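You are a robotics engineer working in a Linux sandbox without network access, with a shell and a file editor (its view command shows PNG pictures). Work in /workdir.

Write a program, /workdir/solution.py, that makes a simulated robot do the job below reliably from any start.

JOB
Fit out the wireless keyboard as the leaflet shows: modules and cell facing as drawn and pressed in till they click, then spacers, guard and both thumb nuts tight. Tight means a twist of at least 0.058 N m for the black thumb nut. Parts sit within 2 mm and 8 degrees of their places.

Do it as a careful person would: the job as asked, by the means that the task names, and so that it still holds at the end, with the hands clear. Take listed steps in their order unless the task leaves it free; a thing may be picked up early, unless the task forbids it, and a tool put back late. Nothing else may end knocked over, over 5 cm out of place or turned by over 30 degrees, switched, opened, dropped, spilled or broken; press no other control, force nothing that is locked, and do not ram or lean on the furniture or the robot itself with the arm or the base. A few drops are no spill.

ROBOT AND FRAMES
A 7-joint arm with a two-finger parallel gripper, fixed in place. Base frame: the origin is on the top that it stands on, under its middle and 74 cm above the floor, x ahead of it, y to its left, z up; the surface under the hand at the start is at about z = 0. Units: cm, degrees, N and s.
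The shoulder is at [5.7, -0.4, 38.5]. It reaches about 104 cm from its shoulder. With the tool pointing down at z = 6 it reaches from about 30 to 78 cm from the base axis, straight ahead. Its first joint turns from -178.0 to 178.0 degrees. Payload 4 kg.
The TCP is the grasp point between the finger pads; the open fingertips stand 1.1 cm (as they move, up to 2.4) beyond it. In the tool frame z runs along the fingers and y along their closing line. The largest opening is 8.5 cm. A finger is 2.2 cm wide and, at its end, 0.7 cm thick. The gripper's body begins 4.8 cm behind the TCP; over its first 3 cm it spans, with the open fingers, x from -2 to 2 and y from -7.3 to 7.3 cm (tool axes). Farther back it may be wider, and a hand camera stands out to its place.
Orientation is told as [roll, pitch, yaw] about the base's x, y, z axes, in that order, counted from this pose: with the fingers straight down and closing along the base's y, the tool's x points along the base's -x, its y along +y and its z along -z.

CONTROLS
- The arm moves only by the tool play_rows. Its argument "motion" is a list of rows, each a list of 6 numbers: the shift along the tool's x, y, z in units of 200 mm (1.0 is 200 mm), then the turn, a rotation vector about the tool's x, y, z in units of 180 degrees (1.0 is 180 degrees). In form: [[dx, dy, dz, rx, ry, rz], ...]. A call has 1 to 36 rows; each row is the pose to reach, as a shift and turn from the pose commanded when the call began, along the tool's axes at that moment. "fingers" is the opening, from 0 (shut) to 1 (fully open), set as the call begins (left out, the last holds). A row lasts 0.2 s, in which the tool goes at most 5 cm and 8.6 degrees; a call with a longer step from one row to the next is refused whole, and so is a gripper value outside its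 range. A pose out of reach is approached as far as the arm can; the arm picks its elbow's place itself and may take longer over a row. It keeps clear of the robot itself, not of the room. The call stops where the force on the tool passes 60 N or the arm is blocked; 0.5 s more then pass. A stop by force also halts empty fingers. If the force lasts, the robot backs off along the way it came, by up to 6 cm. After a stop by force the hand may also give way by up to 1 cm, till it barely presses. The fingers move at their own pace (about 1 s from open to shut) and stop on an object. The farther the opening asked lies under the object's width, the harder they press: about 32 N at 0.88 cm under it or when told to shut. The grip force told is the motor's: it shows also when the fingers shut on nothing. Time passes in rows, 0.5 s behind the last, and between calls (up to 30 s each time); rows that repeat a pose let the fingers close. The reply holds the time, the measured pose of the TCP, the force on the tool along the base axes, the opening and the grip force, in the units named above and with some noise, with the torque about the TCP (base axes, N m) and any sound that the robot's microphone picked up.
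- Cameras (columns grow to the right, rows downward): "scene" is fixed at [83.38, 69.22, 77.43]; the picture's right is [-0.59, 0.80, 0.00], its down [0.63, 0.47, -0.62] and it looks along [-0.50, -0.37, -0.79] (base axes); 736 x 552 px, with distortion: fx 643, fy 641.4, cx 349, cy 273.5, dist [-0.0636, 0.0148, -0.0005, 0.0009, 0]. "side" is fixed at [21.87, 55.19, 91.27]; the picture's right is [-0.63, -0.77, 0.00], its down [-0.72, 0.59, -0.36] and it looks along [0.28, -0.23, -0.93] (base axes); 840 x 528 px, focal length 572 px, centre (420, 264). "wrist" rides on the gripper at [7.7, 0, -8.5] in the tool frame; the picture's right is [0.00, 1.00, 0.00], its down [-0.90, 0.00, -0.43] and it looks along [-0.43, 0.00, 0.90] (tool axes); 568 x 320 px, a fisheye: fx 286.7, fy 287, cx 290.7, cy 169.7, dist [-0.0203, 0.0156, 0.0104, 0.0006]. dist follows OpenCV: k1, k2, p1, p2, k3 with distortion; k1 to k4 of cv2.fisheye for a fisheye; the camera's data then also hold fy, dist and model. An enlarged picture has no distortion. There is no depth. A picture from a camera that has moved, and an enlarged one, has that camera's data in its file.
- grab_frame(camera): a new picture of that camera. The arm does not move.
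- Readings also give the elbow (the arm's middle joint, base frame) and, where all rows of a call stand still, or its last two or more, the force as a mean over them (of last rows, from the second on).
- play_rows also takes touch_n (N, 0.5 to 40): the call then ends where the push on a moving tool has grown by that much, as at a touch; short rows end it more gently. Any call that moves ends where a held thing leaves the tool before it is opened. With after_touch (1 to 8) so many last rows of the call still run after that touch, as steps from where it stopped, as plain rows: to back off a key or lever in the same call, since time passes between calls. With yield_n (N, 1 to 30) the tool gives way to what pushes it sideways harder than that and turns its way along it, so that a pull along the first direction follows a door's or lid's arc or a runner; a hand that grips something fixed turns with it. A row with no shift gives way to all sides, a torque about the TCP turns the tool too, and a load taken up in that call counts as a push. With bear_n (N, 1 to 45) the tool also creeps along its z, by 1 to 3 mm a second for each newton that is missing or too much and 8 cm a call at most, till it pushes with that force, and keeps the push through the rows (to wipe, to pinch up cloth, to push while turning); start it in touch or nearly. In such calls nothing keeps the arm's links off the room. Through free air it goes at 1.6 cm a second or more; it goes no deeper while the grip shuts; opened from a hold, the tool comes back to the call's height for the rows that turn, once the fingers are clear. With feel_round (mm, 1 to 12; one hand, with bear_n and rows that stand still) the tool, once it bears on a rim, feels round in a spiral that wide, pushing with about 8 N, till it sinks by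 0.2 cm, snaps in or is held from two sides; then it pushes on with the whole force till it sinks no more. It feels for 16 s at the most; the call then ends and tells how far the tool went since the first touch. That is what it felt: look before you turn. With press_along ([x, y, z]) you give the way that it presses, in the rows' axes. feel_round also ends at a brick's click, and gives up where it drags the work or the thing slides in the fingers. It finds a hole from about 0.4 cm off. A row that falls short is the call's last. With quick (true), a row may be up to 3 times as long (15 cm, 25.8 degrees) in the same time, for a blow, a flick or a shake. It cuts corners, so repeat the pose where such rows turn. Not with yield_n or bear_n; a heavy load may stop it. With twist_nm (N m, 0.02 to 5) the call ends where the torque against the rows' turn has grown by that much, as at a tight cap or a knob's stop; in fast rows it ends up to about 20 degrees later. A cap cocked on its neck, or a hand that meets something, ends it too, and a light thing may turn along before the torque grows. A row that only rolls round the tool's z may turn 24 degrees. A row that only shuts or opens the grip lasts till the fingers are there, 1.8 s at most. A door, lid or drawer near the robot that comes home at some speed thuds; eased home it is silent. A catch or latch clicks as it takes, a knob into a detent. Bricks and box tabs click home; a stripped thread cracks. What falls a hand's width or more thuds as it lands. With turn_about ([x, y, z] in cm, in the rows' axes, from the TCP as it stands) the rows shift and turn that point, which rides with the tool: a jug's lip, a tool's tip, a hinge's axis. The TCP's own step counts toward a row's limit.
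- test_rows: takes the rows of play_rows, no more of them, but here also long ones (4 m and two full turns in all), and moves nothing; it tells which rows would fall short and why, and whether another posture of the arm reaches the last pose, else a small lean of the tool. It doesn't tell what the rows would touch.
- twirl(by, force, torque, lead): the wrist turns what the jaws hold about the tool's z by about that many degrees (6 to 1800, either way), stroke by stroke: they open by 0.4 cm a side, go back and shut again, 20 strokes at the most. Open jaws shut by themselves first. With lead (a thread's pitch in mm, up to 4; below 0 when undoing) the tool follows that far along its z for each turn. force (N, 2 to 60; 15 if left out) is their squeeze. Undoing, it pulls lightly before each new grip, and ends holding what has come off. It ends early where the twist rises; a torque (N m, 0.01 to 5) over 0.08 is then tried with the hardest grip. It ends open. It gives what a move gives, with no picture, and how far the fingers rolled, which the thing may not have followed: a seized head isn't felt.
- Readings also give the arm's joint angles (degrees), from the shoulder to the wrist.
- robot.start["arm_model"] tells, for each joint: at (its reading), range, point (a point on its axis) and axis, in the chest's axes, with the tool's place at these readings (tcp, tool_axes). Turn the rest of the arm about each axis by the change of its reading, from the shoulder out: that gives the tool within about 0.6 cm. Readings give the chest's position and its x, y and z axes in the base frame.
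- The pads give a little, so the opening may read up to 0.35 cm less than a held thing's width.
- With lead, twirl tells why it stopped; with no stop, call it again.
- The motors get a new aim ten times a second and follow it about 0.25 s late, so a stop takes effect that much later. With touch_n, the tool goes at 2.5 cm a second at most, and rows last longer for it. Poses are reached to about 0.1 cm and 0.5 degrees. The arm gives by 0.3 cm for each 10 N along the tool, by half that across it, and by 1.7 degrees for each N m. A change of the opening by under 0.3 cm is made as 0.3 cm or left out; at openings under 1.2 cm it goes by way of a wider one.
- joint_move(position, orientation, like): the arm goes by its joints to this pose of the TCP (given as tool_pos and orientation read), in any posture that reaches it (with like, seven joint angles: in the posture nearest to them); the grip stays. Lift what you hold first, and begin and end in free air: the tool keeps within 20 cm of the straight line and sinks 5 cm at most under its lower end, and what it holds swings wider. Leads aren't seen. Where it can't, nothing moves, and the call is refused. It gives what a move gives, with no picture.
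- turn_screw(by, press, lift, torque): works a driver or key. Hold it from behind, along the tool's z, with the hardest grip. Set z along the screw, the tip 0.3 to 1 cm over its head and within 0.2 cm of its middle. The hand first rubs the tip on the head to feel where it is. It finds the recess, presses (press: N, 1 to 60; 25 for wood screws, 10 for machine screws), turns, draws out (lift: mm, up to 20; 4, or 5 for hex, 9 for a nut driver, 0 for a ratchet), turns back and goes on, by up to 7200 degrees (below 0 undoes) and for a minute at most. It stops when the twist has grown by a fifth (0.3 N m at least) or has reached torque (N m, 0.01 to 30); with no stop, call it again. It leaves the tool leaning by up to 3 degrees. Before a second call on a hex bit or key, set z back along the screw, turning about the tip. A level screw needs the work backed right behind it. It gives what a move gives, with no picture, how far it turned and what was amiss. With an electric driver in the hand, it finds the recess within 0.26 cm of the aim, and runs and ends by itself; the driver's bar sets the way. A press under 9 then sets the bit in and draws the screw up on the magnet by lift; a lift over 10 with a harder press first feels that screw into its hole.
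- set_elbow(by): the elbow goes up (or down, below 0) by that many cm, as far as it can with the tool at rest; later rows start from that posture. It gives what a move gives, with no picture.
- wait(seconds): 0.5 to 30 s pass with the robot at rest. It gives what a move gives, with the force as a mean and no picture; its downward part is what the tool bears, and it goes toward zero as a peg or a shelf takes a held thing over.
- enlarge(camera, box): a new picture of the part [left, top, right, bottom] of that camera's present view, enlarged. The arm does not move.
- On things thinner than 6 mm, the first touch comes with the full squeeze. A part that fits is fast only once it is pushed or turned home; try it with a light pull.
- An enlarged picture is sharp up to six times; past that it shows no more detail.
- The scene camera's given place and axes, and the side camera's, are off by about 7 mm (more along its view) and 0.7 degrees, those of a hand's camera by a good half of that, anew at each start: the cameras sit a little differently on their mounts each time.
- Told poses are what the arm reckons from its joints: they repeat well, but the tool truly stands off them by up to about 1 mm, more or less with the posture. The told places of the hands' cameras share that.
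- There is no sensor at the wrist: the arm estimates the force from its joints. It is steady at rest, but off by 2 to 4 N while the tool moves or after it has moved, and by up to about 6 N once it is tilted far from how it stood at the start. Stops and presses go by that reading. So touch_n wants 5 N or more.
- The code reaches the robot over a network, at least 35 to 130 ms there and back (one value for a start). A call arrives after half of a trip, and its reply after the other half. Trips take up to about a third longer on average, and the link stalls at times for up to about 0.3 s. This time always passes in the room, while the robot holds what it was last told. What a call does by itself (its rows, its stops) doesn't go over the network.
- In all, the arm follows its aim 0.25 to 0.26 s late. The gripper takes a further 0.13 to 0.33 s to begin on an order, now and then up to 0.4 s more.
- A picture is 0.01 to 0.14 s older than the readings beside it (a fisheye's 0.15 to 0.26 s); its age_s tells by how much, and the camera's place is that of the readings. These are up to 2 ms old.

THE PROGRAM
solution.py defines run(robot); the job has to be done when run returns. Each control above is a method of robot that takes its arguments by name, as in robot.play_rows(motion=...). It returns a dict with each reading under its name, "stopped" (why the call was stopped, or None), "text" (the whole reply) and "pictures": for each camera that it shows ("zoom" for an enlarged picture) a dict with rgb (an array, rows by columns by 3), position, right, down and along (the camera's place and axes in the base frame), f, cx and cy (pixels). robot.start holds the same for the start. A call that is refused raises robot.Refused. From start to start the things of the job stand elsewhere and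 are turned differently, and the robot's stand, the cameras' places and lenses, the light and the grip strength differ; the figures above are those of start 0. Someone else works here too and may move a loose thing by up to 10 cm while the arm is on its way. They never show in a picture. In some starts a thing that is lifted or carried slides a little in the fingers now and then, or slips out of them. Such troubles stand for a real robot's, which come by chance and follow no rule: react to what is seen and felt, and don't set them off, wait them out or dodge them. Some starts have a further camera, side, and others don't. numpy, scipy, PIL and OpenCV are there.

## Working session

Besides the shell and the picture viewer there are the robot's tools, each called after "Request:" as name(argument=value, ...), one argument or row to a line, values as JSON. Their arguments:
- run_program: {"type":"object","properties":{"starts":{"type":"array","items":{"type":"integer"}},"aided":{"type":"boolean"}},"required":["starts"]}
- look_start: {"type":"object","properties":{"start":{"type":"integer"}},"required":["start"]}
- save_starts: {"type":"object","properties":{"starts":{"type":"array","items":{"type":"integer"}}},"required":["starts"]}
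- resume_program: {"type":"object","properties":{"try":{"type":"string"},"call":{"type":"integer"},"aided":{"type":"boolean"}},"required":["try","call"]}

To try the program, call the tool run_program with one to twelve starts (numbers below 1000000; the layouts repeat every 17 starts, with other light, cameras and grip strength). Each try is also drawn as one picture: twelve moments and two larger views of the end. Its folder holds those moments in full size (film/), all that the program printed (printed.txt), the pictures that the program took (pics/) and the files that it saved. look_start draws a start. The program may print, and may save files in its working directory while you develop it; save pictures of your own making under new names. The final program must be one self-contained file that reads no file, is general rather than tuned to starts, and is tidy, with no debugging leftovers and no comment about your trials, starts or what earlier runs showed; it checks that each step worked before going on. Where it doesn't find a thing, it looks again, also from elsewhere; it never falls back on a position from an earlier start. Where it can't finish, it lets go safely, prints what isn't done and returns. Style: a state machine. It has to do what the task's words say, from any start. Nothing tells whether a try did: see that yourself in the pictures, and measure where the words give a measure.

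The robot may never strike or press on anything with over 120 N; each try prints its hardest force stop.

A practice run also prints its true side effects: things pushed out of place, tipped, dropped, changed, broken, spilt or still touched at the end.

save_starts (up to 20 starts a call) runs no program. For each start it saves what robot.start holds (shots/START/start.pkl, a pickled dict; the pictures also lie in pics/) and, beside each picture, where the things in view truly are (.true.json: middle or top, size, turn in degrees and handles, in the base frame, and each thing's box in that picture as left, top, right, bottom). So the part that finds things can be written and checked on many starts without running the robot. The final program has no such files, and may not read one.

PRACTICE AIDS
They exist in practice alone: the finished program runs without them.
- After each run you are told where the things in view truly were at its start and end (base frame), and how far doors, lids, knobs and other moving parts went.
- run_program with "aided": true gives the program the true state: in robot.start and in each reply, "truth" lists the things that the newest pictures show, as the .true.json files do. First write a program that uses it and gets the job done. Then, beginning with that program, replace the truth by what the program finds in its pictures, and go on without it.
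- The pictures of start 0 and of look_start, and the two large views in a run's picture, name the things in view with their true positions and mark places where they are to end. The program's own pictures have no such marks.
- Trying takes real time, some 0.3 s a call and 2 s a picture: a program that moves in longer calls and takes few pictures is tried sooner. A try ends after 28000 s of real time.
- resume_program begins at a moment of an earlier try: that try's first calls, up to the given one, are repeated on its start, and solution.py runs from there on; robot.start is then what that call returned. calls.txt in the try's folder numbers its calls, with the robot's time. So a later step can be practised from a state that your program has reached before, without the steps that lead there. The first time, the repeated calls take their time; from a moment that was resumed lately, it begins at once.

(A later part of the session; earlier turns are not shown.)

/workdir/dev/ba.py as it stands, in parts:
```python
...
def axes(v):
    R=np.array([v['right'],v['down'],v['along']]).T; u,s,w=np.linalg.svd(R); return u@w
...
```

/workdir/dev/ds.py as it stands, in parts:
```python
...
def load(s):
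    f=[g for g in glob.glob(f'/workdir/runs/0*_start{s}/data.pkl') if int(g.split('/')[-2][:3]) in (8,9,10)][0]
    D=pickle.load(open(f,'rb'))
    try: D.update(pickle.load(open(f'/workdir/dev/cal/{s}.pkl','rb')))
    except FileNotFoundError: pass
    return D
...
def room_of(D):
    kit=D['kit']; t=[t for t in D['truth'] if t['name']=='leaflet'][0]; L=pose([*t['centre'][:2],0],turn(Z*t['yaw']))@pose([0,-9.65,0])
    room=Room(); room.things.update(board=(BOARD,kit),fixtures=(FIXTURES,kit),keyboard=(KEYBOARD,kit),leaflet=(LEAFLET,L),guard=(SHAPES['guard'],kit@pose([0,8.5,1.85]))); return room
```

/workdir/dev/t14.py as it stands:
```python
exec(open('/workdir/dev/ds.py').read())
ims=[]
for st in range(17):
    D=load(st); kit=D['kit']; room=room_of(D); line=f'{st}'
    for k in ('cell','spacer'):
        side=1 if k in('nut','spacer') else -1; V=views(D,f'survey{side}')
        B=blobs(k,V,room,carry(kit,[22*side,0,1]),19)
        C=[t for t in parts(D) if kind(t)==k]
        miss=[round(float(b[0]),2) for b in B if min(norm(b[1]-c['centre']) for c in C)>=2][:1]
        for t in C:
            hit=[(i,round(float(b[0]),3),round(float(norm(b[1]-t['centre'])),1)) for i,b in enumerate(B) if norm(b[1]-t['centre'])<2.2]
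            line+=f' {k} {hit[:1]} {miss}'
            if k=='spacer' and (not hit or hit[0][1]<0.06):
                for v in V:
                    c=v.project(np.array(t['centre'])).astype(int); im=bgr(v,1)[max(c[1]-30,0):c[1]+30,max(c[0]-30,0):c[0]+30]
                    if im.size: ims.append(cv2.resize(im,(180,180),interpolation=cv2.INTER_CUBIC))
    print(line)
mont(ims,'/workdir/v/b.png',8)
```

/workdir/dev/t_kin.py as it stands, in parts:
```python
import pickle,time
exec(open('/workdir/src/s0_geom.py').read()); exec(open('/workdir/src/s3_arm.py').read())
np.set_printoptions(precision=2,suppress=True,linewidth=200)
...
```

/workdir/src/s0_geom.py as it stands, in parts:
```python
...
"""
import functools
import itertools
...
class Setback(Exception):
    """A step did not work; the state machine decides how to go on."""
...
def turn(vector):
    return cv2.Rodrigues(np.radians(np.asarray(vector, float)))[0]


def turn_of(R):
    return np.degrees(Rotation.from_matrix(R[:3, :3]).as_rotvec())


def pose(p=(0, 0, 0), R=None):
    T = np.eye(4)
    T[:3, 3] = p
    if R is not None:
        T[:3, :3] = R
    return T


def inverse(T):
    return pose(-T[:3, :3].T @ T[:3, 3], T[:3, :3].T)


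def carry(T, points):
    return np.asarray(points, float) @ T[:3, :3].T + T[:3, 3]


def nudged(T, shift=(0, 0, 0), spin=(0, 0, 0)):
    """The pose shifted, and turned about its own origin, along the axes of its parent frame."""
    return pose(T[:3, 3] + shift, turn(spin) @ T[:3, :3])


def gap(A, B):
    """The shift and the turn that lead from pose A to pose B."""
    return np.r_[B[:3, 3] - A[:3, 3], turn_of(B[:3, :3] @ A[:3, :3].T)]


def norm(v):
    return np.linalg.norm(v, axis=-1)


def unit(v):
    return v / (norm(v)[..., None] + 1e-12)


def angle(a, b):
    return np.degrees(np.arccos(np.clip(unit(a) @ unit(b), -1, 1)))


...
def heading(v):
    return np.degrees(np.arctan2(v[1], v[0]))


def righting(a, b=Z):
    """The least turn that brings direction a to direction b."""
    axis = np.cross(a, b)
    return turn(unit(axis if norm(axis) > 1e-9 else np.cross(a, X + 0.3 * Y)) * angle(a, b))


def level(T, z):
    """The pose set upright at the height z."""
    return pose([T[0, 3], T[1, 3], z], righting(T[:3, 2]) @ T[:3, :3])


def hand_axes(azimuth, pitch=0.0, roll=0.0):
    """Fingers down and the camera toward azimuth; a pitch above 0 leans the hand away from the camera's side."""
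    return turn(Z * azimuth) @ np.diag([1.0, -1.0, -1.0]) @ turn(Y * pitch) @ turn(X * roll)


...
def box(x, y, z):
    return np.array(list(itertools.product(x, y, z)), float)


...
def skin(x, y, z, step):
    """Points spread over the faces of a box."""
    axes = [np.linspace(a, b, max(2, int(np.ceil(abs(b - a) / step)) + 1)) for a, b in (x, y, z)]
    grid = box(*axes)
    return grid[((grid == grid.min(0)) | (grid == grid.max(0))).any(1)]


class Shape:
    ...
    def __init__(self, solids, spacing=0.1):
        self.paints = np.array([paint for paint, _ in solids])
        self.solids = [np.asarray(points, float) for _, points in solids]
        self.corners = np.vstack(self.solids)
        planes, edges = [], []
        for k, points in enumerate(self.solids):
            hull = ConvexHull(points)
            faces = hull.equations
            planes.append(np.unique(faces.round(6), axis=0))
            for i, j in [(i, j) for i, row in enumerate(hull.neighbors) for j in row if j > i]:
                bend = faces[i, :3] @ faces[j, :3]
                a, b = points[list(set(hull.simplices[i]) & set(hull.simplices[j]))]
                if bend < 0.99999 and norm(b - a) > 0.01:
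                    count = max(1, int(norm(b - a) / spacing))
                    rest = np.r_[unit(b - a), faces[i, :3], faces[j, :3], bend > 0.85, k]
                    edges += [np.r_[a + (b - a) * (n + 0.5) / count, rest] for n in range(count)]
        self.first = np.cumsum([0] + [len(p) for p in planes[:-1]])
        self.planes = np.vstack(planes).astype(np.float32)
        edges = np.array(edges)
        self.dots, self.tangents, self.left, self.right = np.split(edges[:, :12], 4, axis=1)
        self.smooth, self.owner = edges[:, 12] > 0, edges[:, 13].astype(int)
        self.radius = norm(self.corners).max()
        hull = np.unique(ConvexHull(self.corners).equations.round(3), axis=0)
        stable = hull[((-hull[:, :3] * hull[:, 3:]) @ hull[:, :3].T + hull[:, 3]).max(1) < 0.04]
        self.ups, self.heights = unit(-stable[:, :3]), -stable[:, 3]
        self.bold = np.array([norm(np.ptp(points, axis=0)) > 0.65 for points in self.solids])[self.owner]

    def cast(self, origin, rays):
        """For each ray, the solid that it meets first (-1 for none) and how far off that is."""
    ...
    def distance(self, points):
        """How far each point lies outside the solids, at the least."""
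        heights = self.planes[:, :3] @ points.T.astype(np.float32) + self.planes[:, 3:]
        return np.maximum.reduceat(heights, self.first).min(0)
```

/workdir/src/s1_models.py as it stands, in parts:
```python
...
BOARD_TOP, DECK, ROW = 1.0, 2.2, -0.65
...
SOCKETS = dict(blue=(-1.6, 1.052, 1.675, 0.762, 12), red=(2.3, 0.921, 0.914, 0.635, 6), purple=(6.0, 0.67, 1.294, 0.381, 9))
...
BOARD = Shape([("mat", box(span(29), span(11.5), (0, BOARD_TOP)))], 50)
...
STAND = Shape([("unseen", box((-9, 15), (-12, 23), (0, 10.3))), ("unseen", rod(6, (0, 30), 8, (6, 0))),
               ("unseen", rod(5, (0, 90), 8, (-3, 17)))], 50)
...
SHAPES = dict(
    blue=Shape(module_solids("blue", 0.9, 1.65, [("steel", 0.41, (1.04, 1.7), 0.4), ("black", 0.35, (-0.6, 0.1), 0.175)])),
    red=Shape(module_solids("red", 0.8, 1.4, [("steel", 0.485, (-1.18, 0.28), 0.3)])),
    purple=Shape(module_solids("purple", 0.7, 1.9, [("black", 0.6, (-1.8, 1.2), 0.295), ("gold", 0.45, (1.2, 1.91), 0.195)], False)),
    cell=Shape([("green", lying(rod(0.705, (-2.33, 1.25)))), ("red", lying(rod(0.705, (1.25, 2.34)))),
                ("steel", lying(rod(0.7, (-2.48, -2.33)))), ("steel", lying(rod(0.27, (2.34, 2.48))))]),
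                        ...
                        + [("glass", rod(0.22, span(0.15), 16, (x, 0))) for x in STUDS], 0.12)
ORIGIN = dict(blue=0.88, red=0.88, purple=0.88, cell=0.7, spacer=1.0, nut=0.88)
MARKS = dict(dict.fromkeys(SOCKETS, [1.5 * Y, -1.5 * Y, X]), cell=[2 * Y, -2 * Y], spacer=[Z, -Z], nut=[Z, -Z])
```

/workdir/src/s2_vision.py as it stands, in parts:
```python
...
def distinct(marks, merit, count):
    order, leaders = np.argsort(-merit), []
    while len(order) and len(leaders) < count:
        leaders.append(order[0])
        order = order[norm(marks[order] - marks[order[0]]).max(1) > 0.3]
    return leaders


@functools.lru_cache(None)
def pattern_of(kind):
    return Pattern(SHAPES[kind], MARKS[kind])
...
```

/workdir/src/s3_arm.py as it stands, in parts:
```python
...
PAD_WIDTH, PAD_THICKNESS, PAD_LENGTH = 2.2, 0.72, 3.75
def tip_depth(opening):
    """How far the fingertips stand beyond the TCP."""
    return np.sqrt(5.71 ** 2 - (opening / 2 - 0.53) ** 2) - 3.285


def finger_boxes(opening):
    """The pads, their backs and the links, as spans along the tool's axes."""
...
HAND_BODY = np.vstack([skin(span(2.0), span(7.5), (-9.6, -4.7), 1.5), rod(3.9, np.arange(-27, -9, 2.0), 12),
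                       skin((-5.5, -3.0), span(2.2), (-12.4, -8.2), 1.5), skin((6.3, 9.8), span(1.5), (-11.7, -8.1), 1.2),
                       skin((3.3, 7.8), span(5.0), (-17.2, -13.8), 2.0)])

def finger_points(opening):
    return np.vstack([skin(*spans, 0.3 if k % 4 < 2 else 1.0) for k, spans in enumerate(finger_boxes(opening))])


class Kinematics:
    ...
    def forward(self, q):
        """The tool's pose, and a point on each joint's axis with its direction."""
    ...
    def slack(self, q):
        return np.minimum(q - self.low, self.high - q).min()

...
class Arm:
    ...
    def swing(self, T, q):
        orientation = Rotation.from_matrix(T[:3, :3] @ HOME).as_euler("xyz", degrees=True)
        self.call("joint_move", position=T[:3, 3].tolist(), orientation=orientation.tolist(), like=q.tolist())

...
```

View /workdir/v/a.png

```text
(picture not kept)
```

```bash
cd /workdir; export OMP_NUM_THREADS=1 OPENBLAS_NUM_THREADS=1; sed -i 's#/workdir/v/a.png#/workdir/v/b.png#' dev/t14.py; python dev/t14.py >/dev/null
```

```text
(no output)
```

View /workdir/v/b.png

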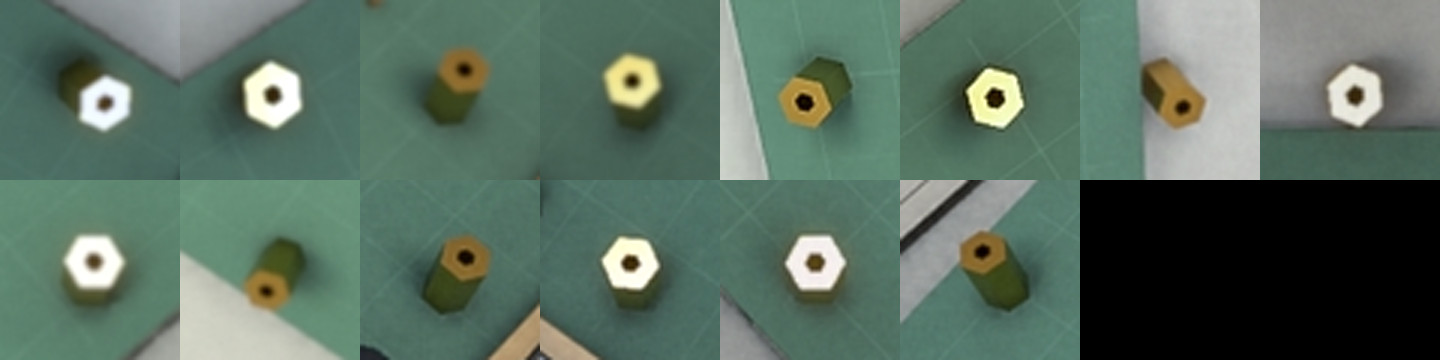

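```bash
cd /workdir; cat > src/s4_plan.py <<'E'

# ---------------------------------------------------------------- moving about

class Room:
    """What stands where, for keeping clear of it."""

    def __init__(self):
        self.things = {"stand": (STAND, np.eye(4))}

    def distances(self, points, skip=(), within=8.0):
        """How far each point is from the nearest thing, up to within."""
        least = np.full(len(points), within)
        for name, (shape, T) in self.things.items():
            if name not in skip:
                local = carry(inverse(T), points)
                near = ((local > shape.low - within) & (local < shape.high + within)).all(1)
                if near.any():
                    least[near] = np.minimum(least[near], shape.distance(local[near]))
        return least

    def clearance(self, points, skip=(), within=8.0):
        return min(points[:, 2].min(), self.distances(points, skip, within).min())

    def floor(self, spots, names=("board", "keyboard")):
        """The height of the table, or of the top of one of these things, at each spot."""
        eye = np.r_[spots.mean(0), 3000]
        rays = unit(np.c_[spots, np.zeros(len(spots))] - eye)
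        depths = [shape.cast(carry(inverse(T), eye), rays @ T[:3, :3])[1] for shape, T in map(self.things.get, names)]
        return np.maximum(0, eye[2] + np.min(depths, 0) * rays[:, 2])

    def paints_met(self, eye, rays):
        paints, nearest = np.full(len(rays), "", "U8"), np.full(len(rays), np.inf)
        for shape, T in self.things.values():
            solid, depth = shape.cast(carry(inverse(T), eye), rays @ T[:3, :3])
            paints, nearest = np.where(depth < nearest, shape.paints[solid], paints), np.minimum(depth, nearest)
        return paints

    def in_sight(self, eye, points):
        """Whether neither the leaflet nor the robot's stand hides the points."""
        rays = unit(points - eye)
        return all((shape.cast(carry(inverse(T), eye), rays @ T[:3, :3])[1] > norm(points - eye) - 1).all()
                   for name, (shape, T) in self.things.items() if name in ("leaflet", "stand"))


class Pilot:
    """Takes the hand from one free pose to another."""

    def __init__(self, arm, kinematics, room):
        self.arm, self.kinematics, self.room = arm, kinematics, room
        self.load = np.zeros((0, 3))
        self.hub = None

    def hand(self):
        fingers = [skin(*spans, 1.5) for spans in finger_boxes(self.arm.opening)]
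        return np.vstack([HAND_BODY, self.load] + fingers)

    def posture(self, T, near=None):
        """The best joint angles for the pose that keep the arm off the room, or None."""
        def cost(q):
            travel = 0 if near is None else 0.15 * np.abs(q - near).max()
            return abs(q[2]) + 0.5 * abs(q[4]) + 2 * max(0, 25 - abs(q[5])) + 2 * max(0, 20 - self.kinematics.slack(q)) + travel

        for q in sorted(self.kinematics.postures(T), key=cost):
            if self.kinematics.slack(q) > 6 and self.room.clearance(self.kinematics.links(q)[1], ("stand",)) > 6:
                return q
        return None

    def approach(self, T, height, near=None):
        """Joint angles for the pose that much above T, such that the hand can go straight down to T; or None."""
        low = self.posture(T, near)
        if low is None:
            return None
        for q in self.kinematics.postures(nudged(T, Z * height), (low[2],)):
            if np.abs(q - low).max() < 25 and self.kinematics.slack(q) > 6:
                return q
        return None

    def passable(self, a, b, hand, margin):
        """Whether the joints may run evenly from a to b."""
        start, end = self.kinematics.forward(a)[0][:3, 3], self.kinematics.forward(b)[0][:3, 3]
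        for share in np.linspace(0, 1, int(np.abs(b - a)[:6].max() / 2 + abs(b - a)[6] / 8) + 3)[1:-1]:
            T, links = self.kinematics.links(a + (b - a) * share)
            if T[2, 3] < min(start[2], end[2]) - 4 or norm(T[:3, 3] - start - (end - start) * share) > 18:
                return False
            if self.room.clearance(carry(T, hand), within=3.0) < margin or self.room.clearance(links, ("stand",)) < 5.5:
                return False
        return True

    def raised(self, T, q, height):
        """A pose that much higher, drawn in toward the shoulder if need be, with its posture."""
        inward = unit((self.kinematics.shoulder - T[:3, 3]) * [1, 1, 0])
        for pull in (0, 3, 7):
            higher = nudged(T, Z * height + inward * pull)
            options = list(self.kinematics.postures(higher, (q[2],)))
            if options and height:
                return [(higher, min(options, key=lambda option: np.abs(option - q).max()))]
        return []

    def routes(self, T, q):
        """Lists of stops on the way to the pose, the plainest first."""
        here, now = self.arm.pose, self.arm.joints
        yield []
        for height in (4, 9, 16):
            leave, arrive = self.raised(here, now, height), self.raised(T, q, height)
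            yield from (arrive, leave, leave + arrive)
        for height, share in itertools.product((0, 6, 14, 24), (0.5, 0, 1) if self.hub is not None else ()):
            middle = self.hub.copy()
            middle[6] = now[6] + (q[6] - now[6]) * share
            yield self.raised(here, now, height) + [(self.kinematics.forward(middle)[0], middle)] + self.raised(T, q, height)

    def travel(self, T, q=None):
        q = self.posture(T, self.arm.joints) if q is None else q
        if q is None:
            raise Setback("a pose is out of reach")
        hand = self.hand()
        margin = min(2.0, 0.7 * min(self.room.clearance(carry(end, hand)) for end in (self.arm.pose, T)))
        for route in self.routes(T, q):
            stops = [self.arm.joints] + [angles for _, angles in route] + [q]
            if all(self.passable(a, b, hand, margin) for a, b in zip(stops, stops[1:])) \
                    and all(self.arm.swing(*stop) for stop in route + [(T, q)]):
                return
        raise Setback("there is no free way to a pose")


# ---------------------------------------------------------------- choosing grips

Pinch = collections.namedtuple("Pinch", "axes width line seats")
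Grasp = collections.namedtuple("Grasp", "grip width opening posture seats")
HOVER = 3.5


def pinches(kind):
    """The ways to close on a part: axes with y along the closing line, and the line on the part that the pads meet."""
    if kind in SOCKETS:
        half_x, half_y = SHAPES[kind].solids[0].max(0)[:2]
        return [Pinch(turn(Z * 90), 2 * half_x, np.linspace(-X, X, 40) * half_y, True),
                Pinch(np.eye(3), 2 * half_y, np.linspace(-X, X, 40) * half_x, False)]
    if kind == "cell":
        return [Pinch(turn(Y * roll) @ turn(Z * 90), 1.4, np.linspace(-X, X, 40) * 2.4, True) for roll in range(0, 360, 10)] \
            + [Pinch(turn(Y * roll), 4.96, np.linspace(-X, X, 10) * 0.25, False) for roll in (0, 180)]
    if kind == "guard":
        return [Pinch(turn(X * roll), 5.4, np.linspace(-X, X, 100) * 9.7, True) for roll in (0, 180)]
    width, ends = (1.2, (-1.0, 1.0)) if kind == "spacer" else (1.6, (-0.28, 0.34))
    return [Pinch(turn(Z * spin), width, np.linspace(*ends, 20)[:, None] * Z, True) for spin in range(0, 180, 15)]


def layings(kind, closing):
    """The ways to lay a part down from a grip: its direction that then points up, and how much work is left."""
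    if kind == "cell":
        tilts, up = dict.fromkeys(range(0, 360, 30 if abs(closing[1]) > 0.5 else 180), 1), np.cross(closing, Y + 1e-3 * X)
    else:
        tilts, up = dict(spacer={0: 1, 180: 1, 90: 3, -90: 3}, nut={0: 1, 90: 3, -90: 3, 180: 5},
                         guard={0: 1, 180: 1}).get(kind, {0: 1, 180: 4}), Z - closing * closing[2]
    if kind in SOCKETS and abs(closing[0]) > 0.7:
        # Stood on one end and leaning toward its pins, a module drops onto them.
        tilts.update({side * tilt: 1.3 + tilt / 60 for tilt in range(30, 76, 5) for side in (-1, 1)})
    return [(turn(closing * tilt) @ unit(up), work) for tilt, work in tilts.items()]


def squared(kind, T):
    """For a round part, the same pose with its x axis level."""
    if kind not in ("cell", "spacer", "nut"):
        return T
    axis = Y if kind == "cell" else Z
    across = np.cross(T[:3, :3] @ axis, Z)
    return T if norm(across) < 0.08 else pose(T[:3, 3], righting(T[:3, 0], across * (np.sign(across @ T[:3, 0]) or 1)) @ T[:3, :3])


class Planner:
    """Chooses how to take a part: so that it can go straight to its seat, or else be laid down better."""

    def __init__(self, pilot, room):
        self.pilot, self.room = pilot, room

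    def options(self, kind, T, pinch, R):
        """For one attitude R of the hand to the part: (cost, where the fingertips stand, whether it seats the part)."""
        world, floor = T[:3, :3] @ R, self.room.floor(T[None, :2, 3], ("board",))[0]
        tips = box(np.arange(-2.6, 2.61, 0.2), [0], np.arange(-1.7, 1.61, 0.05))
        line = pinch.line @ pinch.axes.T @ R
        inside = np.minimum(PAD_WIDTH / 2 - np.abs(line[:, 0] - tips[:, :1]), tips[:, 2:] - line[:, 2])
        met = inside > 0.04
        bite, length = inside.max(1), met.mean(1) * norm(line[-1] - line[0])
        off_centre = norm(met @ line / np.maximum(met.sum(1), 1)[:, None])
        cost = 3 * np.exp(-np.maximum(bite, 0) / 0.08) + 0.1 / (length + 0.02) + 0.12 * off_centre + 0.04 * norm(tips) \
            + 0.4 * (angle(world[:, 2], -Z) / 65) ** 2 + 0.8 * abs(world[2, 1])

        def lowest(up):
            return tips @ up - PAD_WIDTH / 2 * abs(up[0]) - (pinch.width / 2 + 0.5 + PAD_THICKNESS) * abs(up[1])

        cost[T[2, 3] + lowest(world[2]) < floor + 0.12] = np.inf
        found = []
        if pinch.seats and (pinch.axes[:, 2] @ R[:, 2] < -0.999 or kind == "spacer" and R[2, 2] > 0.999):
            offsets, depths = SEATING_GRIPS[kind]
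            found += [(0.3 * abs(x - offsets[0]) + 0.5 * abs(z - depths[0]) + 0.3 * norm(world[2, :2]), np.array([x, 0, z]), True)
                      for x in offsets for z in depths]
        for up, work in layings(kind, R[:, 1]):
            lean = angle(up, -R[:, 2])
            if lean < (66 if up @ R[:, 0] > 0 else 51) and work < self.work_left(kind, T) + 0.5:
                fall = np.maximum(0, (SHAPES[kind].corners @ up).min() + 0.08 - lowest(up @ R))
                total = np.where(fall < 0.6, cost + work + 1.5 * fall + 0.4 * (lean / 65) ** 2, np.inf).reshape(27, -1)
                best = total.argmin(1) + np.arange(27) * total.shape[1]
                found += [(total.flat[k], tips[k], False) for k in np.r_[best, best - 6] if total.flat[k] < work + 4]
        return found

    @staticmethod
    def work_left(kind, T):
        tilt = angle(T[:3, 2], Z)
        return 1 if kind in ("cell", "guard") or tilt < 15 else 3 if tilt < 130 else 5

    def choose(self, name, kind, T, shunned=(), margin=0.08):
        """The cheapest grasp that the room and the arm allow; those like the shunned grips cost more."""
        found, attitudes = [], []
        for pinch, side, lean in itertools.product(pinches(kind), (0, 180), range(-180, 180, 5)):
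            R = pinch.axes @ turn(Y * lean) @ hand_axes(side)
            world = T[:3, :3] @ R
            if angle(world[:, 2], -Z) < (67 if world[2, 0] > 0 else 52) and abs(world[2, 1]) < 0.6:
                penalty = sum(0.6 for old in shunned if norm(turn_of(world @ old[:3, :3].T)) < 20)
                penalty += norm(turn_of(world @ self.pilot.arm.pose[:3, :3].T)) / 2000
                found += [(cost + penalty, len(attitudes), tips, seats) for cost, tips, seats in self.options(kind, T, pinch, R)]
                attitudes.append((R, pinch.width))
        best, postures = (np.inf, None), {}
        for cost, k, tips, seats in sorted(found, key=lambda option: option[0]):
            if cost >= best[0]:
                break
            if postures.get(k, True) is None:
                continue
            R, width = attitudes[k]
            grip = pose(R @ (tips - Z * tip_depth(width)), R)
            if k not in postures and self.room.clearance(carry(T @ grip, HAND_BODY), (name,), 2.0) < 1.0:
                postures[k] = None
                continue
            for play, extra in ((1.1, 0), (0.6, 0.15)):
                fingers = carry(T @ grip, finger_points(round(width + play, 2)))
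                free = self.room.distances(fingers, (name, "board"), 0.6).min()
                total = cost + extra + 1.2 * (0.6 - free) ** 2
                if total < best[0] and min(free, self.room.clearance(fingers, (name,), 0.6)) > margin \
                        and self.room.clearance(fingers + Z * HOVER / 2, (name,), 0.6) > margin:
                    if k not in postures:
                        postures[k] = self.pilot.approach(T @ grip, HOVER, self.pilot.arm.joints)
                    if postures[k] is not None:
                        best = total, Grasp(grip, width, width + play, postures[k], seats)
        print("   plan cost", round(best[0], 2), len(found), len(postures))  #dbg
        return best[1]

    def free_spots(self, kit, kind, near):
        """Places on the board with room round them, within easy reach."""
        local = box(np.arange(-27, 27.1, 1.0), np.arange(-9, 9.1, 1.0), [BOARD_TOP + 0.5])
        spots = carry(kit, local)
        free = np.minimum(self.room.distances(spots, ("board",), 5.0), (BOARD.high[:2] + 1 - np.abs(local[:, :2])).min(1))
        out = norm((spots - self.pilot.kinematics.shoulder)[:, :2])
        merit = np.minimum(free, SHAPES[kind].radius + 2.2) - 0.02 * norm(spots - near) - 0.2 * np.maximum(0, np.abs(out - 49) - 15)
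        return spots[distinct(spots[:, None] / 10, merit, 8)] - Z * 0.5

    def laying(self, kit, kind, held, width):
        """The hand's pose, and the posture above it, for laying the held part on a free place."""
        shape, hand = SHAPES[kind], self.pilot.arm.pose
        corners, fingers = carry(held, shape.corners), finger_points(round(width + 0.7, 2))
        ways = []
        for up, work in layings(kind, held[1, :3]):
            up = held[:3, :3] @ up
            fall, lean = max(0.05, (corners @ up).min() + 0.08 - (fingers @ up).min()), angle(up, -Z)
            if lean < 68 and fall < 0.9:
                ways.append((work + 1.5 * fall + 0.4 * (lean / 65) ** 2, work, up, fall))
        spots = self.free_spots(kit, kind, hand[:3, 3])
        for (_, work, up, fall), spot in itertools.product(sorted(ways, key=lambda way: way[0]), spots):
            poses = []
            for azimuth in range(0, 360, 15):
                R = turn(Z * azimuth) @ righting(up)
                poses.append(pose(spot - R @ held[:3, 3] * [1, 1, 0] + Z * (fall - (corners @ up).min()), R))
            for k in np.argsort([norm(gap(hand, T)[3:]) for T in poses]):
                # Where a further turn is to come, the hand will need the opposite side as well.
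                sides = [poses[k]] + [poses[k - 12]] * (work >= 3)
                if all(self.room.clearance(carry(T, HAND_BODY), within=2.0) > 1.0
                       and self.room.distances(carry(T, np.vstack([fingers, corners])), ("board",), 1.0).min() > 0.5 for T in sides):
                    postures = [self.pilot.approach(T, HOVER, self.pilot.arm.joints) for T in sides]
                    if all(q is not None for q in postures):
                        print("   lay", round(work, 2), "fall", round(fall, 2), "lean", round(angle(up, -Z)), carry(inverse(kit), spot).round(1))  #dbg
                        return poses[k], postures[0]
        raise Setback("there is no free place to lay the part down")
E
python - <<'E'
s=open('src/s0_geom.py').read()
s=s.replace("import functools","import collections\nimport functools")
s=s.replace("        self.radius = norm(self.corners).max()","        self.low, self.high, self.radius = self.corners.min(0), self.corners.max(0), norm(self.corners).max()")
open('src/s0_geom.py','w').write(s)
s=open('src/s1_models.py').read()
s=s.replace("ORIGIN = dict(blue=0.88, red=0.88, purple=0.88, cell=0.7, spacer=1.0, nut=0.88)\n","")
s+='''
# The grips from straight above with which a part can be seated: the pads' offsets along it, and their depths below its origin.
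SEATING_GRIPS = dict(dict.fromkeys(SOCKETS, ((0, -0.3, 0.3, -0.6, 0.6), (0.2,))), cell=((0, -0.25, 0.25), (0.45, 0.3)),
                     spacer=((0, -0.4, 0.4), (0.4, 0.1, -0.2)), nut=((0,), (0.5, 0.3)), guard=((1.4,), (0.4, 0.2, 0.05)))
'''
open('src/s1_models.py','w').write(s)
s=open('src/s3_arm.py').read()
s=s.replace("def finger_points(opening):","@functools.lru_cache(None)\ndef finger_points(opening):")
open('src/s3_arm.py','w').write(s)
E
cat > dev/t15.py <<'E'
exec(open('/workdir/dev/ds.py').read())
PO={**pickle.load(open('/workdir/dev/cal/poses0.pkl','rb')),**pickle.load(open('/workdir/dev/cal/poses9.pkl','rb'))}
class FakeArm: pass
for st in map(int,sys.argv[1].split(',')):
    D=load(st); kit=D['kit']; room=room_of(D); S=pickle.load(open(f'/workdir/shots/{st}/start.pkl','rb'))
    kin=Kinematics(S); arm=FakeArm(); pilot=Pilot(arm,kin,room); arm.opening=3
    arm.pose=pose(carry(kit,[0,-4,28]),hand_axes(heading(kit[:3,0])-90)); arm.joints=pilot.hub=pilot.posture(arm.pose); pl=Planner(pilot,room)
    L=[(f'{k}{i}',k,T) for i,((s,k,c),T) in enumerate(PO.items()) if s==st]
    for n,k,T in L: room.things[n]=(SHAPES[k],T)
    for n,k,T in L:
        for it in range(4):
            t0=time.time(); T=squared(k,T); import io,contextlib; buf=io.StringIO()
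            with contextlib.redirect_stdout(buf): g=pl.choose(n,k,T)
            if g is None: print(st,k,'NO PLAN',round(time.time()-t0,1)); break
            H=T@g.grip; tips=g.grip[:3,:3].T@g.grip[:3,3]+Z*tip_depth(g.width)
            if not g.seats or it or angle(H[:3,2],-Z)>3 or float(buf.getvalue().split()[2])>0.2:
                print(st,k,it,'tilt',round(angle(T[:3,2],Z)),'w',round(g.width,1),'open',round(g.opening,1),'lean',round(angle(H[:3,2],-Z)*np.sign(H[2,0])),'roll',round(90-angle(H[:3,1],Z)),'tips',tips[[0,2]].round(2),g.seats,buf.getvalue().strip()[5:],round(time.time()-t0,1),'s')
            room.things.pop(n)
            if g.seats: break
            arm.pose=nudged(H,Z*HOVER); arm.joints=g.posture; t0=time.time()
            try: P,q=pl.laying(kit,k,inverse(g.grip),g.width)
            except Setback as e: print('  ',e); break
            T=P@inverse(g.grip); up=T[2,:3]
            if k in SOCKETS and angle(up,Z)<80: T=level(T,1.88)
            else: T[2,3]=1-(SHAPES[k].corners@up).min()
            room.things[n]=(SHAPES[k],T); arm.pose=nudged(P,Z*HOVER); arm.joints=q
E
export OMP_NUM_THREADS=1 OPENBLAS_NUM_THREADS=1; timeout 550 python dev/t15.py 0,1,2,3,4,5,6,7,8 > /tmp/a 2>&1 & timeout 550 python dev/t15.py 9,10,11,12,13,14,15,16 >/tmp/b 2>&1; wait; cat /tmp/a /tmp/b
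```

```text
0 blue 0 tilt 0 w 3.3 open 4.4 lean 5 roll 0 tips [0.  0.5] False cost 1.12 3175 9 0.3 s
   lay 1 fall 0.05 lean 5 [19. -8.  1.]
0 blue 1 tilt 0 w 1.8 open 2.9 lean 0 roll 0 tips [0.  0.2] True cost 0.05 3104 1 0.3 s
0 purple 0 tilt 180 w 3.8 open 4.9 lean -30 roll 0 tips [-0.4 -0.2] False cost 5.38 1378 53 0.6 s
   lay 4 fall 0.05 lean 30 [19. -0.  1.]
0 purple 1 tilt 180 w 3.8 open 4.9 lean -5 roll 0 tips [-0.8  0.1] False cost 4.9 1302 7 0.2 s
   lay 4 fall 0.05 lean 5 [19. -0.  1.]
0 purple 2 tilt 180 w 3.8 open 4.9 lean -5 roll 0 tips [-0.8  0.1] False cost 4.89 1302 7 0.3 s
   lay 4 fall 0.05 lean 5 [19. -0.  1.]
0 purple 3 tilt 180 w 3.8 open 4.9 lean -5 roll 0 tips [-0.8  0.1] False cost 4.89 1302 7 0.2 s
   lay 4 fall 0.05 lean 5 [19. -0.  1.]
0 cell 0 tilt 180 w 1.4 open 2.5 lean 10 roll -10 tips [-0.   0.3] True cost 0.22 11974 3 1.6 s
1 blue 0 tilt 0 w 1.8 open 2.9 lean 5 roll 0 tips [0.  0.5] False cost 1.08 3175 3 0.4 s
   lay 1 fall 0.05 lean 5 [16. -0.  1.]
1 blue 1 tilt 0 w 1.8 open 2.9 lean 0 roll 0 tips [0.  0.2] True cost 0.0 3156 1 0.6 s
1 purple 0 tilt 0 w 3.8 open 4.9 lean 15 roll 0 tips [0.  0.4] False cost 1.14 3110 15 0.3 s
   lay 1 fall 0.05 lean 15 [16. -0.  1.]
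1 purple 1 tilt 0 w 1.4 open 2.5 lean 0 roll 0 tips [0.  0.2] True cost 0.05 3148 1 0.2 s
2 blue 0 tilt 0 w 1.8 open 2.4 lean 0 roll 0 tips [0.  0.2] True cost 0.5 3172 1 0.6 s
2 red 0 tilt 180 w 2.8 open 3.9 lean -5 roll 0 tips [0.  0.1] False cost 4.45 1249 10 0.3 s
   lay 4 fall 0.05 lean 5 [-23.  -9.   1.]
2 red 1 tilt 180 w 1.6 open 2.7 lean 65 roll 0 tips [ 0.8  -0.25] False cost 4.25 1170 2 0.2 s
   lay 2.38 fall 0.05 lean 50 [-25.  -9.   1.]
2 red 2 tilt 0 w 1.6 open 2.7 lean 0 roll 0 tips [0.  0.2] True cost 0.03 2886 1 0.2 s
2 purple 0 tilt 0 w 3.8 open 4.9 lean -10 roll 0 tips [-0.2  0.2] False cost 1.37 3146 3 1.8 s
   lay 1 fall 0.05 lean 10 [-23.  -9.   1.]
2 purple 1 tilt 0 w 1.4 open 2.5 lean 0 roll 0 tips [0.  0.2] True cost 0.05 3140 1 0.2 s
2 cell 0 tilt 0 w 1.4 open 2.0 lean 10 roll 10 tips [0.  0.3] True cost 0.56 12524 3 1.3 s
2 spacer 0 tilt 90 w 1.2 open 2.3 lean -30 roll 0 tips [ 0.  -0.1] False cost 1.77 1356 17 0.4 s
   lay 1 fall 0.05 lean 60 [-22.  -9.   1.]
2 spacer 1 tilt 0 w 1.2 open 2.3 lean 0 roll 0 tips [0.  0.4] True cost 0.03 13344 1 0.8 s
2 spacer 0 tilt 180 w 1.2 open 2.3 lean 10 roll 0 tips [0.2  0.75] False cost 1.17 17712 64 1.0 s
   lay 1 fall 0.05 lean 10 [15. -1.  1.]
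2 spacer 1 tilt 180 w 1.2 open 2.3 lean 0 roll 0 tips [-0.   0.4] True cost 0.01 17304 1 0.7 s
3 blue 0 tilt 3 w 1.8 open 2.9 lean 7 roll 2 tips [0.  0.3] False cost 1.14 2591 4 0.3 s
   lay 1 fall 0.05 lean 5 [19. -8.  1.]
3 blue 1 tilt 0 w 1.8 open 2.9 lean 0 roll 0 tips [0.  0.2] True cost 0.0 3146 1 0.3 s
3 red 0 tilt 0 w 1.6 open 2.7 lean 15 roll 0 tips [-0.6  0. ] False cost 1.41 2922 6 3.0 s
   lay 1 fall 0.05 lean 15 [14.  8.  1.]
3 red 1 tilt 0 w 1.6 open 2.7 lean 0 roll 0 tips [0.  0.2] True cost 0.01 2886 1 0.2 s
3 purple 0 tilt 0 w 3.8 open 4.9 lean 0 roll 0 tips [0.2  0.55] False cost 1.19 3138 1 0.5 s
   lay 1 fall 0.05 lean 0 [19. -8.  1.]
3 purple 1 tilt 0 w 1.4 open 2.5 lean 0 roll 0 tips [0.  0.2] True cost 0.05 3140 1 0.4 s
4 purple 0 tilt 70 w 3.8 open 4.9 lean -35 roll 0 tips [-0.4  -0.05] False cost 1.57 279 2 0.2 s
   lay 1 fall 0.05 lean 35 [-26.  -9.   1.]
4 purple 1 tilt 0 w 1.4 open 2.5 lean 0 roll 0 tips [0.  0.2] True cost 0.05 3124 1 0.2 s
4 cell 0 tilt 0 w 1.4 open 2.5 lean 0 roll 0 tips [-0.25  0.45] True cost 0.43 12704 1 1.5 s
4 nut 0 tilt 1 w 1.6 open 2.7 lean -5 roll 0 tips [0.   0.35] False cost 1.21 9519 17 0.8 s
   lay 1 fall 0.05 lean 5 [16. -0.  1.]
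4 nut 1 tilt 0 w 1.6 open 2.7 lean 0 roll 0 tips [0.  0.5] True cost 0.0 9576 1 0.9 s
5 red 0 tilt 0 w 2.8 open 3.9 lean 0 roll 0 tips [0.   0.55] False cost 1.11 2900 1 0.3 s
   lay 1 fall 0.05 lean 0 [14.  8.  1.]
5 red 1 tilt 0 w 1.6 open 2.7 lean 0 roll 0 tips [0.  0.2] True cost 0.05 2882 1 0.2 s
5 purple 0 tilt 32 w 1.4 open 2.5 lean -8 roll 0 tips [ 0.2  -0.05] False cost 1.38 19428 22 0.6 s
   lay 1 fall 0.05 lean 40 [15.  8.  1.]
5 purple 1 tilt 0 w 1.4 open 2.5 lean 0 roll 0 tips [0.  0.2] True cost 0.02 3136 1 0.2 s
5 spacer 0 tilt 52 w 1.2 open 2.3 lean -2 roll 0 tips [0.  0.1] False cost 1.42 8032 16 1.8 s
   lay 1 fall 0.05 lean 50 [20.  9.  1.]
5 spacer 1 tilt 0 w 1.2 open 2.3 lean 0 roll 0 tips [0.  0.4] True cost 0.03 13344 1 0.7 s
6 purple 0 tilt 10 w 1.4 open 2.5 lean -10 roll 10 tips [0.  0.2] True cost 0.07 2353 1 0.2 s
6 spacer 0 tilt 0 w 1.2 open 2.3 lean 0 roll 0 tips [ 0.  -0.2] True cost 0.3 13344 13 0.9 s
7 blue NO PLAN 0.3
7 spacer 0 tilt 0 w 1.2 open 2.3 lean 25 roll 0 tips [1.  0.1] False cost 1.33 13348 96 9.8 s
   lay 1 fall 0.05 lean 25 [14.  7.  1.]
7 spacer 1 tilt 0 w 1.2 open 2.3 lean 0 roll 0 tips [0.  0.4] True cost 0.01 13512 1 0.8 s
7 nut 0 tilt 90 w 1.6 open 2.7 lean 0 roll 0 tips [0.   0.55] False cost 3.2 1159 13 0.3 s
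   lay 3 fall 0.05 lean 0 [14.  7.  1.]
7 nut 1 tilt 90 w 1.6 open 2.7 lean 0 roll 0 tips [0.   0.55] False cost 3.18 1257 13 0.4 s
   lay 3 fall 0.05 lean 0 [14.  7.  1.]
7 nut 2 tilt 90 w 1.6 open 2.7 lean 0 roll 0 tips [0.   0.55] False cost 3.18 1257 13 0.4 s
   lay 3 fall 0.05 lean 0 [14.  7.  1.]
7 nut 3 tilt 90 w 1.6 open 2.7 lean 0 roll 0 tips [0.   0.55] False cost 3.18 1257 13 0.5 s
   lay 3 fall 0.05 lean 0 [14.  7.  1.]
8 purple 0 tilt 0 w 3.8 open 4.9 lean 0 roll 0 tips [-0.6  0.6] False cost 1.18 3160 1 0.5 s
   lay 1 fall 0.05 lean 0 [-26.  -9.   1.]
8 purple 1 tilt 0 w 1.4 open 2.5 lean 0 roll 0 tips [0.  0.2] True cost 0.05 3116 1 0.2 s
8 nut 0 tilt 0 w 1.6 open 2.7 lean 5 roll 0 tips [0.   0.35] False cost 1.2 9654 32 1.2 s
   lay 1 fall 0.05 lean 5 [15.  1.  1.]
8 nut 1 tilt 0 w 1.6 open 2.7 lean 0 roll 0 tips [0.  0.5] True cost 0.0 9504 1 0.8 s
9 red 0 tilt 9 w 1.6 open 2.7 lean -9 roll 8 tips [0.  0.2] True cost 0.1 2759 1 0.3 s
9 purple 0 tilt 180 w 1.4 open 2.5 lean -45 roll 0 tips [-0.8  -0.05] False cost 4.15 1376 1 0.2 s
   lay 2.47 fall 0.05 lean 65 [20. -8.  1.]
9 purple 1 tilt 0 w 1.4 open 2.5 lean 0 roll 0 tips [0.  0.2] True cost 0.03 3200 1 0.3 s
9 cell 0 tilt 0 w 1.4 open 2.5 lean 0 roll 0 tips [2.  0.6] False cost 1.42 12588 6 5.8 s
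   lay 1 fall 0.05 lean 0 [20. -0.  1.]
9 cell 1 tilt 0 w 1.4 open 2.5 lean 0 roll 0 tips [0.   0.45] True cost 0.0 12600 1 1.7 s
10 blue 0 tilt 173 w 1.8 open 2.9 lean -38 roll 0 tips [ 0.   -0.75] False cost 3.84 548 3 0.2 s
   lay 2.47 fall 0.05 lean 65 [-26.  -9.   1.]
10 blue 1 tilt 0 w 1.8 open 2.9 lean 0 roll 0 tips [0.  0.2] True cost 0.03 3276 1 0.2 s
10 red 0 tilt 0 w 1.6 open 2.7 lean 0 roll 0 tips [0.  0.2] True cost 0.36 2960 1 0.2 s
10 purple NO PLAN 0.2
11 blue 0 tilt 0 w 1.8 open 2.9 lean -10 roll 0 tips [0.   0.45] False cost 1.11 3182 5 0.2 s
   lay 1 fall 0.05 lean 10 [-26.  -9.   1.]
11 blue 1 tilt 0 w 1.8 open 2.9 lean 0 roll 0 tips [0.  0.2] True cost 0.01 3172 1 0.2 s
11 red 0 tilt 0 w 2.8 open 3.9 lean 10 roll 0 tips [0.   0.45] False cost 1.12 2914 9 0.2 s
   lay 1 fall 0.05 lean 10 [-23.  -9.   1.]
11 red 1 tilt 0 w 1.6 open 2.7 lean 0 roll 0 tips [0.  0.2] True cost 0.05 2908 1 0.2 s
11 purple 0 tilt 180 w 1.4 open 2.5 lean -45 roll 0 tips [-0.4 -0.5] False cost 4.76 1328 7 0.2 s
   lay 2.47 fall 0.05 lean 65 [-23.  -9.   1.]
11 purple 1 tilt 0 w 1.4 open 2.5 lean 0 roll 0 tips [0.  0.2] True cost 0.03 3158 1 0.2 s
12 red 0 tilt 45 w 1.6 open 2.7 lean 0 roll 0 tips [0. 0.] False cost 1.37 14397 4 0.9 s
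   lay 1 fall 0.05 lean 45 [-27.  -3.   1.]
12 red 1 tilt 0 w 1.6 open 2.7 lean 0 roll 0 tips [0.  0.2] True cost 0.03 2908 1 0.4 s
12 cell 0 tilt 180 w 1.4 open 2.5 lean -10 roll 10 tips [0.  0.3] True cost 0.32 11984 5 1.5 s
12 nut 0 tilt 180 w 1.6 open 2.7 lean 60 roll 0 tips [0.8  0.05] False cost 4.55 6092 40 0.8 s
   lay 3 fall 0.26 lean 30 [18.  1.  1.]
12 nut 1 tilt 90 w 1.6 open 2.7 lean -25 roll 0 tips [0.2 0.1] False cost 2.0 1213 4 0.4 s
   lay 3 fall 0.05 lean 25 [16. -0.  1.]
12 nut 2 tilt 90 w 1.6 open 2.7 lean -25 roll 0 tips [0.2 0.1] False cost 1.91 1213 3 0.4 s
   lay 1 fall 0.05 lean 65 [-22.  -9.   1.]
12 nut 3 tilt 0 w 1.6 open 2.7 lean 0 roll 0 tips [0.  0.5] True cost 0.03 9672 1 2.2 s
13 blue 0 tilt 0 w 3.3 open 4.4 lean -15 roll 0 tips [0.  0.4] False cost 1.15 3162 18 0.4 s
   lay 1 fall 0.05 lean 15 [19. -8.  1.]
13 blue 1 tilt 0 w 1.8 open 2.9 lean 0 roll 0 tips [0.  0.2] True cost 0.05 3180 1 0.2 s
13 red 0 tilt 0 w 1.6 open 2.7 lean 0 roll 0 tips [0.  0.2] True cost 0.33 2906 1 0.2 s
13 cell 0 tilt 0 w 1.4 open 2.5 lean -10 roll -10 tips [-0.   0.3] True cost 0.45 12276 1 1.8 s
14 red 0 tilt 1 w 1.6 open 2.7 lean 11 roll 1 tips [0.   0.45] False cost 1.12 2872 7 0.4 s
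   lay 1 fall 0.05 lean 10 [15. -0.  1.]
14 red 1 tilt 0 w 1.6 open 2.7 lean 0 roll 0 tips [0.  0.2] True cost 0.01 2894 1 0.4 s
14 purple 0 tilt 0 w 3.8 open 4.9 lean -10 roll 0 tips [-0.2  0.2] False cost 1.31 3140 6 1.4 s
   lay 1 fall 0.05 lean 10 [19. -0.  1.]
14 purple 1 tilt 0 w 1.4 open 2.5 lean 0 roll 0 tips [0.  0.2] True cost 0.05 3148 1 0.2 s
14 nut 0 tilt 90 w 1.6 open 2.7 lean -25 roll 0 tips [-0.4  0.1] False cost 2.75 1168 11 0.3 s
   lay 1 fall 0.59 lean 65 [26.  2.  1.]
14 nut 1 tilt 0 w 1.6 open 2.7 lean 0 roll 0 tips [0.  0.5] True cost 0.03 9624 1 0.8 s
15 red 0 tilt 0 w 1.6 open 2.7 lean 0 roll 0 tips [0.  0.2] True cost 0.31 2902 1 0.2 s
15 purple 0 tilt 5 w 1.4 open 2.5 lean 0 roll 0 tips [-0.2  0.5] False cost 1.14 2872 3 0.2 s
   lay 1 fall 0.05 lean 5 [-26.  -9.   1.]
15 purple 1 tilt 0 w 1.4 open 2.5 lean 0 roll 0 tips [0.  0.2] True cost 0.0 3152 1 0.2 s
15 spacer 0 tilt 90 w 1.2 open 2.3 lean -25 roll 0 tips [ 0.  -0.1] False cost 1.87 1192 10 0.4 s
   lay 1 fall 0.05 lean 65 [-22.  -9.   1.]
15 spacer 1 tilt 180 w 1.2 open 2.3 lean 0 roll 0 tips [-0.   0.4] True cost 0.03 17448 1 0.7 s
15 nut 0 tilt 0 w 1.6 open 2.7 lean 5 roll 0 tips [0.   0.35] False cost 1.21 10152 25 1.2 s
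   lay 1 fall 0.05 lean 5 [14.  8.  1.]
15 nut 1 tilt 0 w 1.6 open 2.7 lean 0 roll 0 tips [0.  0.5] True cost 0.0 9672 1 0.7 s
16 blue 0 tilt 0 w 1.8 open 2.9 lean 0 roll 0 tips [0.3 0.2] True cost 0.22 3172 1 0.2 s
16 cell 0 tilt 180 w 1.4 open 2.0 lean -10 roll -10 tips [-0.   0.3] True cost 0.51 11792 3 1.8 s
```

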